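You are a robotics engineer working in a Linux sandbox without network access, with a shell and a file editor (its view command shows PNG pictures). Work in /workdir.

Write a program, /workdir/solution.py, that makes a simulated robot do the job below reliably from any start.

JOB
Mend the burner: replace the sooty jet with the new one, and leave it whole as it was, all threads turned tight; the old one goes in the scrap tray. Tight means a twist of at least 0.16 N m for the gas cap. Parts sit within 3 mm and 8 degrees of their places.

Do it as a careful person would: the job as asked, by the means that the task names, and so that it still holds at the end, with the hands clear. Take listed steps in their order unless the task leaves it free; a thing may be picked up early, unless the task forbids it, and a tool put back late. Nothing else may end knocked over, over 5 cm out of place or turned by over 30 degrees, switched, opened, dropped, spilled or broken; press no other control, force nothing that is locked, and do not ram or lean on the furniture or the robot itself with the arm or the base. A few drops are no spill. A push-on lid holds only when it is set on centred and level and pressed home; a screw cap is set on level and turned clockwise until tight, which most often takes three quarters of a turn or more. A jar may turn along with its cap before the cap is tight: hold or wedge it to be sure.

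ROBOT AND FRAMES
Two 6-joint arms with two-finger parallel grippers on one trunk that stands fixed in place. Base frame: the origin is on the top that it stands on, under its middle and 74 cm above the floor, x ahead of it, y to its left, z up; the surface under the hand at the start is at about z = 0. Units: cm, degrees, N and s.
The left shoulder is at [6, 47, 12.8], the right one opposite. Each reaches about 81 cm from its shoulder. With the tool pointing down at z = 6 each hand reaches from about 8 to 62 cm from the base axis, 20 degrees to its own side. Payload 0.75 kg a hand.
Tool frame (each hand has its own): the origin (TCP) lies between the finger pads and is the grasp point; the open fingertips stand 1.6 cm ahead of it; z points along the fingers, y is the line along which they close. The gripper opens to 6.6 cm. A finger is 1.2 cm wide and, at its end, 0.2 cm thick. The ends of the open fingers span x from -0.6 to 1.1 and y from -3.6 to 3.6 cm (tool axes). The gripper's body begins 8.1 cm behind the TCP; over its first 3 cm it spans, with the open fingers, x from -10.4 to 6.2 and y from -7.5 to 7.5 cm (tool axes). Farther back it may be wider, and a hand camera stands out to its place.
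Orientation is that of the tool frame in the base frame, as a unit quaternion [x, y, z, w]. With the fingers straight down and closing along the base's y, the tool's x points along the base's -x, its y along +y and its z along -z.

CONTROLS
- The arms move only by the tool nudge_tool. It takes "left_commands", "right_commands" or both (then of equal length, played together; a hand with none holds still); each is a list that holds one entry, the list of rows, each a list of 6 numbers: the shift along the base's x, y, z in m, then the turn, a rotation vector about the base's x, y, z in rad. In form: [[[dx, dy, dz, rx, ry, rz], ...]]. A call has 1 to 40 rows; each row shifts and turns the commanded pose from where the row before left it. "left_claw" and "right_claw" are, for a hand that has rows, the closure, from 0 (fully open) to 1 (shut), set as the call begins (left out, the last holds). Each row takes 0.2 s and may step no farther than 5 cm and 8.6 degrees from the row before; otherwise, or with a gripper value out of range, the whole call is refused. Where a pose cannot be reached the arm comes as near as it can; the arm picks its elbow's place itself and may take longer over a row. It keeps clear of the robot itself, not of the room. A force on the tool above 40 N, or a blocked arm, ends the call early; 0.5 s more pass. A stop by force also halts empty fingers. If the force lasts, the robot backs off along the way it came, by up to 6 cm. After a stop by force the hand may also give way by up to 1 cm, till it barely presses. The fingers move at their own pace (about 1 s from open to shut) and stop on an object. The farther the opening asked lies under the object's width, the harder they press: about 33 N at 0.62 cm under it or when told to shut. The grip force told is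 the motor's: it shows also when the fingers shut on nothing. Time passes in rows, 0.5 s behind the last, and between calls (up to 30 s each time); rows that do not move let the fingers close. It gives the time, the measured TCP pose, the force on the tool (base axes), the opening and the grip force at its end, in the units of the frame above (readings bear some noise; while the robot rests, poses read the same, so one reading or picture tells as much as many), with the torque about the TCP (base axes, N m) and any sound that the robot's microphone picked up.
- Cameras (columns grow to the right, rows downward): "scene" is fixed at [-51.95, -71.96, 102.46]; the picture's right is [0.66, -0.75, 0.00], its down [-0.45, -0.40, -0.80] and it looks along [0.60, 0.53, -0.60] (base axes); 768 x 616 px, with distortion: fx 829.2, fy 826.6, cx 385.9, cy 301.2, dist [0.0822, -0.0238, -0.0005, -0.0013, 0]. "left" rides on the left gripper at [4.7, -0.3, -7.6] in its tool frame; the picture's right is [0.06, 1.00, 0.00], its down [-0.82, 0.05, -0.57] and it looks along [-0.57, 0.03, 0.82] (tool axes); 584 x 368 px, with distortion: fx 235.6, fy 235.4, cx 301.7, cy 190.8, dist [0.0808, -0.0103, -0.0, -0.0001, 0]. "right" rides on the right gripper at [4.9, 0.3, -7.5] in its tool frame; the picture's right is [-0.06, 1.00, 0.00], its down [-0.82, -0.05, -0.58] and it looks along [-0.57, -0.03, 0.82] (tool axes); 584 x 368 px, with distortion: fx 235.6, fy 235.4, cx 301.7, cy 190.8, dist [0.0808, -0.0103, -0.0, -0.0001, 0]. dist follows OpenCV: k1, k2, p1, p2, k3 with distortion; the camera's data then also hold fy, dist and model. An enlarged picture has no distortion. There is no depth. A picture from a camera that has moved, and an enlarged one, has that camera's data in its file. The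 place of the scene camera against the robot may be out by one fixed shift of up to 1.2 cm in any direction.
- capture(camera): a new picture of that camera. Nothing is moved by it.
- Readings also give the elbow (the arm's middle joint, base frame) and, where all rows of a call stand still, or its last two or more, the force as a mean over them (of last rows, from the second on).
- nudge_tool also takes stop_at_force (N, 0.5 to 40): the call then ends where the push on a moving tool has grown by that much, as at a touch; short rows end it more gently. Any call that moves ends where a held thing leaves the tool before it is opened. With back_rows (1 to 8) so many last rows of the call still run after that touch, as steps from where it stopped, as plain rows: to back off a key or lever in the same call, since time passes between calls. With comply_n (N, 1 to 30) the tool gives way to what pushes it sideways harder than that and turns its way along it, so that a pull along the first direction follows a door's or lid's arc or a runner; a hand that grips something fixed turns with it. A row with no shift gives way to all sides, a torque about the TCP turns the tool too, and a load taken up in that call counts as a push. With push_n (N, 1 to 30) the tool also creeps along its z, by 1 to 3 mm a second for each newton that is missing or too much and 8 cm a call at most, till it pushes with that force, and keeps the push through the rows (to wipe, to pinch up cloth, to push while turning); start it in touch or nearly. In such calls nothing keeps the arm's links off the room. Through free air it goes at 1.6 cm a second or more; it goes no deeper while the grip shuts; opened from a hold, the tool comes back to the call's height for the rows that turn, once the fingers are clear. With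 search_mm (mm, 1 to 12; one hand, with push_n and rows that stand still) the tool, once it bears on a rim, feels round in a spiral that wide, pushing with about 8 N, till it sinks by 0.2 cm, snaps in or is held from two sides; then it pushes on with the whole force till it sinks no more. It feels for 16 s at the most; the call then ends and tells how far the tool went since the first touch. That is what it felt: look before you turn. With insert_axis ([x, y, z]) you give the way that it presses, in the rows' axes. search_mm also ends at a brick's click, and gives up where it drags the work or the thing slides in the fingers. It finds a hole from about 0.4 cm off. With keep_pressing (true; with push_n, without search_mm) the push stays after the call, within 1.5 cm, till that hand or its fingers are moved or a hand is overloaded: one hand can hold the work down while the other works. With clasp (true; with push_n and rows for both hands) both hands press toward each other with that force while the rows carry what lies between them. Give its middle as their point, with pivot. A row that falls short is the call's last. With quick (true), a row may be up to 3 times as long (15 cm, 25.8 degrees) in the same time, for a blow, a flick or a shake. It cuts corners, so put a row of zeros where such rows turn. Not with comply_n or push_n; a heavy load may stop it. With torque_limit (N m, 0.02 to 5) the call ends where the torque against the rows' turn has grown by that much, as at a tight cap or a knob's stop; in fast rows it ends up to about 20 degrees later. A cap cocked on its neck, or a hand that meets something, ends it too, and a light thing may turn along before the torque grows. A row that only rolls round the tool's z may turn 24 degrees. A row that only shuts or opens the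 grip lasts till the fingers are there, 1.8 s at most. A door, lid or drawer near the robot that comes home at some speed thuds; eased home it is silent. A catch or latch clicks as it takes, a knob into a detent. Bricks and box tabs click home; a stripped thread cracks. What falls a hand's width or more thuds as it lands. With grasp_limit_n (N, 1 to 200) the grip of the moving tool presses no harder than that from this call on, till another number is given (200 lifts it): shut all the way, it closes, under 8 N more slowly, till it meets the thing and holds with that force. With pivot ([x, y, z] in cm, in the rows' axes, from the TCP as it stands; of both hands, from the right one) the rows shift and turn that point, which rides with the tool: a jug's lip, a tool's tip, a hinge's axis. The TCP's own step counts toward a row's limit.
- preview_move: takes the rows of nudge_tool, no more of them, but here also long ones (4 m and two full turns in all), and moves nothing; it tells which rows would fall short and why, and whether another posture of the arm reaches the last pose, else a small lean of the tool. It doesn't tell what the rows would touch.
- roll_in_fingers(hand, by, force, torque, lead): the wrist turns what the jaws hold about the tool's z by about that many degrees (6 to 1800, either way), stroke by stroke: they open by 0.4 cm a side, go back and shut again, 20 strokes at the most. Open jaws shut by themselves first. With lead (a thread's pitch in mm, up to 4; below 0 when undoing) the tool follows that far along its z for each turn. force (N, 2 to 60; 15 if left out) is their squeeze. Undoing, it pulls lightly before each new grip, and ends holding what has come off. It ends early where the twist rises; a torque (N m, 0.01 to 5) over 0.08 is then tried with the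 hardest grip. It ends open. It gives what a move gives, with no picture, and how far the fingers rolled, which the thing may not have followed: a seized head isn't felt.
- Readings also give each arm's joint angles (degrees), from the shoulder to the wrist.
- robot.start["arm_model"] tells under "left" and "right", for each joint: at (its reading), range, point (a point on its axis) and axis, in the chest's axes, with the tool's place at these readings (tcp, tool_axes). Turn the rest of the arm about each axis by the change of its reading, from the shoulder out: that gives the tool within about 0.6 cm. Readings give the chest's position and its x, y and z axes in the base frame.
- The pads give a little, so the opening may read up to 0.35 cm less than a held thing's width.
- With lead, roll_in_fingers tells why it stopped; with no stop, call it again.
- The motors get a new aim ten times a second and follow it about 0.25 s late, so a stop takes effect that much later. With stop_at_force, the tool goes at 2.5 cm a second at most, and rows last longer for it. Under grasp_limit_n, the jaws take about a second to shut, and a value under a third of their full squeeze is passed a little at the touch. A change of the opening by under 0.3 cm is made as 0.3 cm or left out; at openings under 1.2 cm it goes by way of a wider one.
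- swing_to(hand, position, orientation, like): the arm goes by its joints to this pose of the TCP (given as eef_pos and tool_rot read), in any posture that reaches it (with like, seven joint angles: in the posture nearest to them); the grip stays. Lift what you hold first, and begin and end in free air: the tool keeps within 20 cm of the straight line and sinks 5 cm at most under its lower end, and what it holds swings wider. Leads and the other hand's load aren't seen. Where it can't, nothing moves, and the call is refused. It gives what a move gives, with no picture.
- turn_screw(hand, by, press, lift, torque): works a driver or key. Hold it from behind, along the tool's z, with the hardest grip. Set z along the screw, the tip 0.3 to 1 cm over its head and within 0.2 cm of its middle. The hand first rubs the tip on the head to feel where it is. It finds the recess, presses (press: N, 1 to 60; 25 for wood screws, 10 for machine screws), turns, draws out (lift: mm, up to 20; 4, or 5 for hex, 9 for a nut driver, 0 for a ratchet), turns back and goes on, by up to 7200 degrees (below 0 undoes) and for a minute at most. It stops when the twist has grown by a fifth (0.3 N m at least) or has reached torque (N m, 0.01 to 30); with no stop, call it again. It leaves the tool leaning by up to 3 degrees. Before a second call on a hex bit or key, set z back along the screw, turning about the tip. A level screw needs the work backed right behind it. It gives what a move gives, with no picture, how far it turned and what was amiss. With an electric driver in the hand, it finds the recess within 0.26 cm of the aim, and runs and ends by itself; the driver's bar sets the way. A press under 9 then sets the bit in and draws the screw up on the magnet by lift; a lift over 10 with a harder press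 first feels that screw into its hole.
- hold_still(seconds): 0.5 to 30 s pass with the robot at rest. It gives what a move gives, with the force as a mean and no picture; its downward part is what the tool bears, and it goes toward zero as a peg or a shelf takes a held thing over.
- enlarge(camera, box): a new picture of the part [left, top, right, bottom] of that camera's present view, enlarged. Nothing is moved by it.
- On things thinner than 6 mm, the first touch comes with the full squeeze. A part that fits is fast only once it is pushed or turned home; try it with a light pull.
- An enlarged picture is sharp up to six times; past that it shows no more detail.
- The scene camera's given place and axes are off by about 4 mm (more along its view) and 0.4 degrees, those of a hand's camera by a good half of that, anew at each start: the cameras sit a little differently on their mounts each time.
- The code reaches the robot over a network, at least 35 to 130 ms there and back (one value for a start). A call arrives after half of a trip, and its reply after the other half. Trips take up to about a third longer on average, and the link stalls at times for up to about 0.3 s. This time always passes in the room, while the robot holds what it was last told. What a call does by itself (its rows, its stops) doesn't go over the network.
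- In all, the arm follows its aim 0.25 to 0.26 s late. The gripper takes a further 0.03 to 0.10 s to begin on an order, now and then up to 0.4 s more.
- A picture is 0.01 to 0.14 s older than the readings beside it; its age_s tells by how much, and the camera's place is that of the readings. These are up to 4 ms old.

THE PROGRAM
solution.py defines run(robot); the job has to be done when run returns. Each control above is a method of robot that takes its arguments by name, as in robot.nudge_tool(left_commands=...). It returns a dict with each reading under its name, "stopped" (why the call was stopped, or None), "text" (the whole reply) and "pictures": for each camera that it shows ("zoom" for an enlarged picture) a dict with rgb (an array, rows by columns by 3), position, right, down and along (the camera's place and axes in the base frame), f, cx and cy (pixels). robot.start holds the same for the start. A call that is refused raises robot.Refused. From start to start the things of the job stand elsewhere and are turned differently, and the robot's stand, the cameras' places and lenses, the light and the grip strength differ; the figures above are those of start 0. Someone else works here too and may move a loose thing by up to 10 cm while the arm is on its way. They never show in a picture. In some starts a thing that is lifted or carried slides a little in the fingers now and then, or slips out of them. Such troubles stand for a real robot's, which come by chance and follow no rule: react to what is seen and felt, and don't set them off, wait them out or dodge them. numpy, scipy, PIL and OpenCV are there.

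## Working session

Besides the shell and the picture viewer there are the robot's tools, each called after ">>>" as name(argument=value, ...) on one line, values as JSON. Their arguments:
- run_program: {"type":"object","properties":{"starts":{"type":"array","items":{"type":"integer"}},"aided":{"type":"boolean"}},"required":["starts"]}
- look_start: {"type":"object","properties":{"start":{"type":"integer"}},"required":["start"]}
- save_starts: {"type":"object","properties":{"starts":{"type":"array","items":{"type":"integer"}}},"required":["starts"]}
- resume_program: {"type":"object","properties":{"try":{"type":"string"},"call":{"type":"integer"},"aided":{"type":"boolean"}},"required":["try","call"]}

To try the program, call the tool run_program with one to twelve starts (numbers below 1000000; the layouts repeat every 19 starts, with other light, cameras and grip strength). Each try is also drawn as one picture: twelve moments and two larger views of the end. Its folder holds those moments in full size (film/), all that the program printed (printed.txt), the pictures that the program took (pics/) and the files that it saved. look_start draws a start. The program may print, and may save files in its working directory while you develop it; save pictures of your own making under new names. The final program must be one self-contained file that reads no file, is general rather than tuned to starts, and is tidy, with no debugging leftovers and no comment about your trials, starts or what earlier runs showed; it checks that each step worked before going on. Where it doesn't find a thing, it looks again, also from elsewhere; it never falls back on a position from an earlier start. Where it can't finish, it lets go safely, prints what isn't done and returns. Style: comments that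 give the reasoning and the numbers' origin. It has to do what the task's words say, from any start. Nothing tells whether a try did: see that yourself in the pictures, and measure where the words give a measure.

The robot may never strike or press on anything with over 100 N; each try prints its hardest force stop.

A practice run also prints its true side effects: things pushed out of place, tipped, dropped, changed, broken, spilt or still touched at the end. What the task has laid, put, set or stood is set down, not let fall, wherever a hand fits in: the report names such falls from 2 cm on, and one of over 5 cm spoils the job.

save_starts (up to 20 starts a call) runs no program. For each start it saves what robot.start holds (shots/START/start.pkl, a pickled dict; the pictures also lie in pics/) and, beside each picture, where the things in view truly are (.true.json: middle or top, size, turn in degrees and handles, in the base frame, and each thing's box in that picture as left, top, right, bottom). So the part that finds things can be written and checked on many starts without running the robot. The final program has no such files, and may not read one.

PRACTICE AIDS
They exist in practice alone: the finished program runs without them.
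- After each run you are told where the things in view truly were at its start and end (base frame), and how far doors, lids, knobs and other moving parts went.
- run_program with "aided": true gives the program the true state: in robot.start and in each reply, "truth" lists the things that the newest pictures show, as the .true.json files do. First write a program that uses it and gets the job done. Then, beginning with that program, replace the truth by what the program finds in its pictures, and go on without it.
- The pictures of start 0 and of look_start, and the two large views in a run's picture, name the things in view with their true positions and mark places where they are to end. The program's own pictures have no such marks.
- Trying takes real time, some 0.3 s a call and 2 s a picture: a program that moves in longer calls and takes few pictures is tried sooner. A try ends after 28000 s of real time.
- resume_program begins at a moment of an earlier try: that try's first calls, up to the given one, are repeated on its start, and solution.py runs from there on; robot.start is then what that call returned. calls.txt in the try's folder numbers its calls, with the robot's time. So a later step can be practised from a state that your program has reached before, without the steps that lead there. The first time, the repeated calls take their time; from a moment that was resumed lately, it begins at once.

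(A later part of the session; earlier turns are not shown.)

```bash
cd /workdir && cat src/40_arm.py src/50_see.py
```

```text
class Failed(Exception):
    """A step of the job could not be done."""


class Lost(Exception):
    """The part in the hand has slipped out."""


class Arm:
    """An arm with its hand and camera. Tool poses are true ones, as far as its errors are learned."""
    OPEN = 6.6
    # Friction makes each joint trail its command by about this many degrees, whichever way it runs.
    TRAIL = np.array([0.1, 0.6, 0.45, 0.2, 0.3, 0.25])
    # After running this many degrees one way a joint is surely past its sticking.
    RUN_UP = np.array([0.9, 1.6, 1.4, 1.2, 1.4, 1.2])

    def __init__(self, robot, side):
        self.robot, self.side = robot, side
        model, chest = robot.start["arm_model"][side], np.array(robot.start["chest position"])
        self.told, self.chain = Chain(model, chest), Chain(model, chest)
        self.load = self.hold = None        # the part in the fingers, and its pose in the tool's frame
        self.sightings = []                 # postures, each with the burner's pose in the tool's frame
        self.note(robot.start)
        self.forget_aim()
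        self.lens = Picture(robot.start["pictures"][side])
        self.mount = self.told_mount = inv(self.told.forward(self.q)) @ self.lens.camera

    @property
    def tool(self):
        return self.chain.forward(self.q)

    def note(self, reply):
        axes = Rotation.from_quat(reply[f"{self.side}_tool_rot"]).as_matrix()
        self.q = self.told.solve(pose(reply[f"{self.side}_eef_pos"], axes))
        self.opening = reply[f"{self.side}_opening"]
        if self.load:
            self.load.pose = self.tool @ self.hold

    def forget_aim(self):
        """The command (aim) is the posture that is meant, plus the sag found so far, plus the
        trail for the way that each joint ran last. A stop sets it to where the arm is."""
        self.aim, self.meant, self.sag, self.way = self.q, self.q, np.zeros(6), np.zeros(6)

    def send(self, steps, **options):
        """Plays steps (cm and degrees); False if the arm was stopped."""
        rows = [np.r_[step[:3] / 100, np.radians(step[3:])].tolist() for step in steps]
        for first in range(0, len(rows), 40):
            reply = self.robot.nudge_tool(**{f"{self.side}_commands": [rows[first:first + 40]]}, **options)
            self.note(reply)
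            if reply["stopped"]:
                self.forget_aim()
                if self.load:
                    self.robot_still()
            if self.load and self.opening < self.load.width / 2:
                self.load.pose, self.load = None, None
                raise Lost
            if reply["stopped"]:
                return False
        return True

    def robot_still(self):
        self.note(self.robot.hold_still(seconds=0.8))

    def play(self, *legs, cm=3.5, degrees=7.5, **options):
        """Runs along each leg, a list of postures, with a short halt after it."""
        steps = []
        for leg in legs:
            aims = [self.aim]
            for q in leg:
                self.way, self.meant = np.clip(self.way + (q - self.meant) / 0.15, -1, 1), q
                aims.append(q + self.sag + self.way * self.TRAIL)
            poses = self.told.forward(np.array(aims))
            poses = [poses[0]] + paced(poses, cm, degrees)
            steps += [difference(b, a) for a, b in zip(poses, poses[1:])] + [np.zeros(6)]
            self.aim = aims[-1]
        return self.send(steps, **options)

    def balls(self):
        hand = hand_balls(self.opening)
        if not self.load:
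            return hand
        axis = np.linspace(0.6, self.load.length - 0.6, 4)[:, None] * Z
        return np.vstack([hand, np.c_[apply(self.hold, axis), np.full(4, self.load.width / 2 + 0.2)]])

    def travel(self, q, scene):
        """Goes to a posture round whatever is in the way."""
        for _ in range(3):
            hand = self.balls()
            way = route(self.meant, q, lambda p: gaps(*self.chain.balls(p, hand), scene).min(-1), self.chain.range)
            if way is None:
                break
            if self.play(way):
                return
        raise Failed(f"the {self.side} arm finds no free way")

    def glide(self, T, cm=0.8, **options):
        """Takes the tool to T in a straight line."""
        start = self.chain.forward(self.meant)
        line = np.array([between(start, T, share) for share in np.linspace(0, 1, 13)[1:]])
        return self.play(self.chain.solve(line), cm=cm, degrees=3, **options)

    def home_in(self, T, back, tolerance, point=np.zeros(3)):
        """Brings a point of the tool to where T puts it, coming from the shift back. The joints
        stick and then jump, so small corrections don't work; but the same run-up ends at the same
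        place, so it is repeated with the last miss added."""
        goal = self.chain.solve(T)
        away = self.chain.solve(shifted(T, back)) - goal
        start = goal + np.where(away < -0.1 * self.RUN_UP, -1, 1) * np.maximum(np.abs(away), self.RUN_UP)
        for _ in range(5):
            if not self.play(np.linspace(self.meant, start, 6), np.linspace(start, goal, 8), cm=1.2, degrees=3):
                return False
            self.sag = self.sag + goal - self.q
            miss = apply(self.tool, point) - apply(T, point)
            along = miss @ unit(back)
            if (np.linalg.norm(miss - along * unit(back)) < tolerance and abs(along) < 0.1 + tolerance
                    and np.linalg.norm(difference(self.tool, T)[3:]) < 1.2):
                break
        return True

    def roll(self, degrees, advance=0.0, step=22, **options):
        """Turns the last joint alone, while the tool advances (cm) along its z."""
        n = int(np.ceil(abs(degrees) / step))
        T = self.told.forward(self.aim)
        before, self.aim = self.aim, self.told.solve(shifted(T, advance * T[:3, 2])) + degrees * np.eye(6)[5]
        self.meant = self.meant + self.aim - before
        return self.send([np.r_[advance * T[:3, 2], degrees * T[:3, 2]] / n] * n + [np.zeros(6)], **options)

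    def jaws(self, opening, **options):
        self.load = None
        closure = float(np.clip(1 - opening / self.OPEN, 0, 1))
        self.send([np.zeros(6)] * 2, **{f"{self.side}_claw": closure}, **options)

    def picture(self, point=None, radius=0.0):
        """A picture of the hand's camera: the whole view, or enlarged to a radius (cm) round a point."""
        if point is None:
            picture = Picture(self.robot.capture(camera=self.side)["pictures"][self.side])
        else:
            lens = self.lens
            lens.camera = self.tool @ self.mount
            share = np.clip(2 * radius * lens.f[0] / max(lens.depth(point), 1) / lens.size[1], 1 / 6, 1)
            size = (share * lens.size).astype(int)
            corner = np.clip(lens.project(point) - size / 2, 0, lens.size - size).astype(int)
            reply = self.robot.enlarge(camera=self.side, box=np.r_[corner, corner + size].tolist())
            picture = Picture(reply["pictures"]["zoom"])
        # A picture gives the hand's pose with more digits than the readings do.
        self.q = self.told.solve(picture.camera @ inv(self.told_mount))
        picture.camera = self.tool @ self.mount
        return picture

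    def find_fingers(self):
        """Learns from the open fingertips how the camera truly sits on its mount, to about 0.2 mm."""
        tips, T = 1.6 * Z, self.tool
        picture = self.picture(apply(T, tips), 3.2)
        T = self.tool
        found = best_fit([picture], fingers(self.opening), tips, [(T, 0.25, 0.25)], (), 0.7)
        if found.support > 0.8:
            self.mount = inv(found.pose) @ picture.camera
        return found.support > 0.8


def calibrate(arms, burner):
    """Sets the arms' errors, and the place of the upright burner, so that all sightings agree."""
    # Means and spreads of the errors (see Chain.set_errors) as many views of the burner show them.
    mean = np.r_[np.zeros(6), 0, 0, -0.33, np.zeros(3), 0, 0, -0.28, np.zeros(3)]
    spread = np.r_[0.5, 0.4, 0.4, 2.5, 2.5, 2.5, 0.55, 0.3, 0.2, 0.3, 0.3, 0.01, 0.06, 0.06, 0.12, 0.25, 0.25, 0.1]
    arms = [arm for arm in arms if arm.sightings]
    first, yaw = burner.pose[:2, 3].copy(), heading(burner.pose[:, 0])

    def misfit(x):
        burner.pose = pose((*(first + 5 * x[:2]), 0), turn(Z, yaw + 10 * x[2]))
        misses = []
        for arm, errors in zip(arms, x[3:].reshape(-1, 18)):
            arm.chain.set_errors(mean + spread * errors)
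            for q, seen in arm.sightings:
                D = inv(burner.pose) @ arm.chain.forward(q) @ seen
                misses += [(apply(D, burner.pivot) - burner.pivot) / 0.05, np.degrees(rotvec(D)) / 0.15]
        # The inverse hyperbolic sine tames a bad sighting.
        return np.r_[2 * np.arcsinh(np.ravel(misses) / 2), x]

    misfit(least_squares(misfit, np.zeros(3 + 18 * len(arms)), max_nfev=15).x)


# ------------------------------------------------------------------------------------------------
# The bench: what is where, and how to find out.
# ------------------------------------------------------------------------------------------------
SEEN = 0.62     # a fit counts if this share of the outline is found; true ones reach 0.7 to 1


class Thing:
    def __init__(self, name, pieces, material, height, radius, blob):
        """Its middle is at that height and it fits in that radius round it. From above it shows as
        a patch of the material, blob cm wide."""
        self.name, self.pieces, self.material = name, pieces, material
        self.pivot, self.radius, self.blob = height * Z, radius, blob
        self.pose = None

    @property
    def middle(self):
        return apply(self.pose, self.pivot)

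    def guesses(self, spot, sure):
        """Poses (with their spreads) in which it may stand at a spot of the bench, in groups to be
        tried one after another. sure is how well the camera's pose is known, in cm."""
        return [[(pose((*spot, 0), turn(Z, yaw)), (3, 3, sure), (2 * sure, 2 * sure, 10)) for yaw in yaws]
                for yaws in ([0], range(15, 360, 15))]


class Part(Thing):
    def __init__(self, name, pieces, material, length, width, grip, shoulder, rest, lean=0.0):
        """It is gripped across that width at the height grip, with the fingers clear of the height
        shoulder. Lying, its middle rests that high and its axis rises by lean degrees."""
        super().__init__(name, pieces, material, length / 2, length / 2 + 0.7, (length + width) / 2)
        self.length, self.width, self.grip, self.shoulder = length, width, grip, shoulder
        self.rest, self.lean = rest, lean
        self.place = None       # the Place that it was last known to be in

    def lying(self, spot, towards, floor=0.0):
        """Its pose lying at a spot with its top end towards a heading; its y axis points up."""
        axes = turn(Z, towards) @ turn(Y, 90 - self.lean) @ turn(Z, 90)
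        return pose(np.r_[spot, floor + self.rest] - axes @ self.pivot, axes)

    def guesses(self, spot, sure):
        lying = [(self.lying(spot, towards), (1, 0.15 + sure, 1), (5, 20, 10)) for towards in range(0, 360, 20)]
        standing = [(pose((*spot, z), turn(X, over)), (1, 1, 0.1 + sure), (2, 2, 30))
                    for z, over in ((0, 0), (self.length, 180))]
        return [lying + standing]


class Bench:
    # What stands fixed round the work: the trunk, the arms' feet, and the walls behind and beside.
    FIXED = [Cone("iron", 0, 45, 5.5), box("iron", 62, 70, -90, 90, 0, 90), box("iron", -50, 70, -90, -72, 0, 90)] + [
        Cone("iron", 0, top, r, at=(6, y)) for y in (47, -47) for top, r in ((2.5, 11), (12, 7.5))]
    # Spots to look at, one after another, when something is sought.
    SURVEY = (("right", 24, -14), ("right", 22, -34), ("left", 24, 28), ("left", 25, 4), ("right", 38, -18),
              ("right", 10, -14), ("right", 38, -42), ("left", 38, 14), ("left", 10, 16), ("left", 38, 40))

    def __init__(self, robot):
        self.robot = robot
        self.arms = {side: Arm(robot, side) for side in ("left", "right")}
        self.burner = Thing("burner", BURNER, "red", 8.0, 10.0, 9.0)
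        self.rack = Thing("rack", RACK, "wood", RACK_TOP, 8.5, 6.0)
        self.tray = Thing("scrap tray", TRAY, "red", 1.5, 8.5, 10.0)
        self.leaflet = Thing("leaflet", LEAFLET, "paper", 13.0, 25.0, 30.0)
        self.cap = Part("gas cap", CAP, "brass", 6.07, 3.24, 2.7, 1.7, 1.62)
        self.filter = Part("gas filter", FILTER, "copper", FILTER_LENGTH, 1.57, 1.45, SPIGOT, 0.785)
        self.old_jet = Part("sooty jet", OLD_JET, "soot", JET_LENGTH, 1.6, 4.35, JET_HEAD, 0.62, 8.6)
        self.new_jet = Part("new jet", NEW_JET, "brass", JET_LENGTH, 1.6, 4.35, JET_HEAD, 0.62, 8.6)
        self.things = [self.burner, self.rack, self.tray, self.leaflet,
                       self.cap, self.filter, self.old_jet, self.new_jet]
        self.sure = 1.5         # cm by which a hand camera's pose may be off
        self.active = None

    def scene(self, *without):
        return [(thing.pieces, thing.pose) for thing in self.things if thing.pose is not None and thing not in without]

    def obstacles(self, *without):
        """The scene, with stand-ins for the tall things and the rack as long as they are not found."""
        unknown = [piece for thing, piece in ((self.leaflet, box("iron", 38, 70, -45, 35, 0, 27)),
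                                              (self.burner, box("iron", 15, 38, -25, 15, 0, 19)),
                                              (self.rack, box("iron", 12, 45, -60, 50, 0, 4.5))) if thing.pose is None]
        return self.scene(*without) + [(self.FIXED + unknown, np.eye(4))]

    def others(self, arm, *without):
        """What may hide a thing from this arm's camera, or lie behind it."""
        return self.scene(*without) + [(fingers(arm.opening), arm.tool)]

    def park(self, arm):
        home = pose((30, arm.chain.shoulder[1], 32), np.diag([-1.0, 1, -1]))
        arm.travel(arm.chain.solve(home), self.obstacles(arm.load))

    def travel(self, arm, q):
        """One arm works at a time, and the other waits outside its reach."""
        if self.active not in (None, arm):
            self.park(self.active)
        self.active = arm
        arm.travel(q, self.obstacles(arm.load))

    def views(self, arm, point, distance, elevations):
        """Postures in which the camera has a free view of a point, clear above the fingertips."""
        tools = []
        for elevation in elevations:
            for azimuth in range(0, 360, 20):
                for spin in (0, 90, 180, 270):
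                    sight = turn(Z, azimuth) @ turn(Y, 90 + elevation)
                    axes = sight @ turn(Z, spin) @ turn(Y, 20)
                    eye = point - distance * sight[:, 2]
                    tools.append(pose(eye - axes @ arm.mount[:3, 3], axes))
        q = arm.chain.solve(np.array(tools))
        q = q[arm.chain.slack(q) > 8]
        q = q[gaps(*arm.chain.balls(q, arm.balls()), self.obstacles(arm.load)).min(-1) > 3]
        eyes = (arm.chain.forward(q) @ arm.mount)[:, :3, 3] if len(q) else np.zeros((0, 3))
        hidden = cast(self.scene(arm.load), point, eyes - point)[0]
        return q[(hidden > 1) | (hidden < 1e-6)]

    def face(self, arm, point, distance):
        """Points the camera at a point from above, with little travel; False if it can't."""
        for elevations in ((65, 80), (35, 50)):
            q = self.views(arm, np.asarray(point, float), distance, elevations)
            if len(q):
                self.travel(arm, q[np.argmin(np.linalg.norm(q - arm.q, axis=1) + np.abs(q[:, 3]) / 2)])
                return True
        return False

    def look(self, arm, thing, guesses, reach, level=False, pictures=None, tries=2):
        """Fits a thing in an enlarged picture and, if it is seen, notes its pose."""
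        middle = apply(guesses[0][0], thing.pivot)
        pictures = pictures or [arm.picture(middle, thing.radius + reach)]
        found = best_fit(pictures, thing.pieces, thing.pivot, guesses, self.others(arm, thing), reach, level, tries)
        if found.support > SEEN:
            thing.pose = found.pose
        return found.support > SEEN

    def patches(self, arm, picture, thing):
        """The spots of the bench at which a picture shows a patch like this thing, the best first."""
        cell = 0.4
        grid = np.stack(np.meshgrid(np.arange(-4, 60, cell), np.arange(-62, 62, cell), indexing="ij"), -1)
        points = np.dstack([grid, np.full(grid.shape[:2], min(thing.pivot[2], 0.8))])
        like = sample(picture, likeness(picture, thing.material)[0], points)
        # Leave out what known things explain; the burner's flat foot and the tray may have parts on them.
        known = self.others(arm, thing, self.tray) + [(self.FIXED, np.eye(4))]
        some = like > 0.05
        like[some] *= cast(known, picture.eye, points[some] - picture.eye)[0] > 1
        inner, outer = (cv2.GaussianBlur(like, (0, 0), k * thing.blob / cell) for k in (0.25, 0.75))
        score = inner - 1.3 * outer
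        peaks = (score >= cv2.dilate(score, np.ones((11, 11)))) & (score > 0.06)
        return grid[peaks][np.argsort(-score[peaks])[:3]]

    def spot(self, arm, thing, picture=None):
        """Looks for a thing from where the arm is."""
        picture = picture or arm.picture()
        reach = thing.blob / 2
        for spot in self.patches(arm, picture, thing):
            groups = thing.guesses(spot, self.sure)
            zoom = [arm.picture(apply(groups[0][0][0], thing.pivot), thing.radius + reach)]
            if any(self.look(arm, thing, guesses, reach, True, zoom, tries=4) for guesses in groups):
                return True
        return False

    def seek(self, *things):
        """Looks from one place after another till these things are found."""
        for thing in things:
            thing.pose = None
        for distance in (40, 30):
            for side, x, y in self.SURVEY:
                arm = self.arms[side]
                if self.face(arm, (x, y, 0), distance):
                    picture = arm.picture()
                    things = [thing for thing in things if not self.spot(arm, thing, picture)]
                if not things:
                    return
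        raise Failed("not found: " + ", ".join(thing.name for thing in things))

    def find_leaflet(self, pictures):
        """Tries many poses for the leaflet: its face must look like paper, and what borders it not."""
        def on_face(y, up):
            y, up = np.meshgrid(y, up)
            return np.stack([-9.65 * (1 - np.maximum(up, 0)) + 26.5 * np.minimum(up, 0), y,
                             26.5 * np.maximum(up, 0)], -1).reshape(-1, 3)

        across, rising = np.linspace(-19.5, 19.5, 10), np.linspace(0.05, 0.93, 5)
        inside, outside = on_face(across, rising), np.vstack([on_face(across, [-0.06, 1.07]), on_face([-23, 23], rising)])
        maps = [np.subtract(paper, table + wood) for paper, table, wood in
                (likeness(p, "paper", "table", "wood") for p in pictures)]
        rng, best = np.random.default_rng(0), np.array([55.0, 0, 0])
        for spread in (1, 0.25, 0.08):
            tries = best + spread * rng.uniform(-1, 1, (2500, 3)) * (18, 40, 35)
            axes, origins = euler("Z", tries[:, 2:]).swapaxes(1, 2), tries[:, None] * (1, 1, 0)
            score = sum(sign * sample(p, image, points @ axes + origins).mean(1)
                        for p, image in zip(pictures, maps) for sign, points in ((1, inside), (-1, outside)))
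            best = tries[np.argmax(score)]
        if score.max() > 0.6:
            self.leaflet.pose = pose((*best[:2], 0), turn(Z, best[2]))

    def sight_burner(self, arm):
        """Adds a view of the whole burner to the arm's sightings, and calibrates anew."""
        burner, before = self.burner, self.burner.pose
        whole = Thing("", BURNER + [piece.raised(CAP_SEATED) for piece in CAP], "red", 9.0, 10.5, 0)
        burner.pose, unsure = None, 2.5 / (1 + len(arm.sightings))
        seen = self.look(arm, whole, [(before, 1.5, 3)], unsure)
        burner.pose = before
        if seen:
            arm.sightings.append((arm.q, inv(arm.tool) @ whole.pose))
            calibrate(self.arms.values(), burner)

    def learn(self, arm):
        """Looks at the bolted burner with the wrist bent in different ways, to learn the arm's errors."""
        tried = [np.zeros(6)]
        for elevations in ((60, 70), (45, 60), (25, 35), (45, 60), (25, 45), (35, 70), (50, 60)):
            if len(arm.sightings) == 4:
                return
            q = self.views(arm, self.burner.middle, 27, elevations)
            if len(q):
                novelty = np.min([np.linalg.norm((q - p)[:, 3:], axis=1) for p in tried], axis=0)
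                tried.append(q[np.argmax(np.minimum(novelty, 110) - 0.4 * np.linalg.norm(q - arm.q, axis=1))])
                self.travel(arm, tried[-1])
                self.sight_burner(arm)
        if len(arm.sightings) < 2:
            raise Failed(f"the {arm.side} camera does not make out the burner")

    def anchor(self, arm, pictures):
        """Fits the burner, and shifts the arm's model by what is still amiss in this posture."""
        burner = self.burner
        found = best_fit(pictures, burner.pieces, NECK_TOP * Z, [(burner.pose, 0.12, 0.2)],
                         self.others(arm, burner), 0.35)
        if found.support > SEEN:
            D = burner.pose @ inv(found.pose)
            arm.chain.foot = D @ arm.chain.foot
            for picture in pictures:
                picture.camera = D @ picture.camera
            if arm.load:
                arm.load.pose = arm.tool @ arm.hold
        return found.support > SEEN

    def survey(self):
        for arm in self.arms.values():
            self.park(arm)
        scene = Picture(self.robot.capture(camera="scene")["pictures"]["scene"])
        self.find_leaflet([scene])
        self.seek(self.burner)
        pictures = [scene]
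        for side in ("left", "right"):
            arm = self.arms[side]
            spots = ((self.burner.middle + (0, y, -8)) for y in np.sign(arm.chain.shoulder[1]) * np.array([18, 10, 26]))
            if not any(self.face(arm, spot, 40) and arm.find_fingers() for spot in spots):
                raise Failed(f"the {side} camera does not make out its fingers")
            self.learn(arm)
        self.sure = 0.15
        self.seek(self.rack, self.new_jet, self.tray)
```

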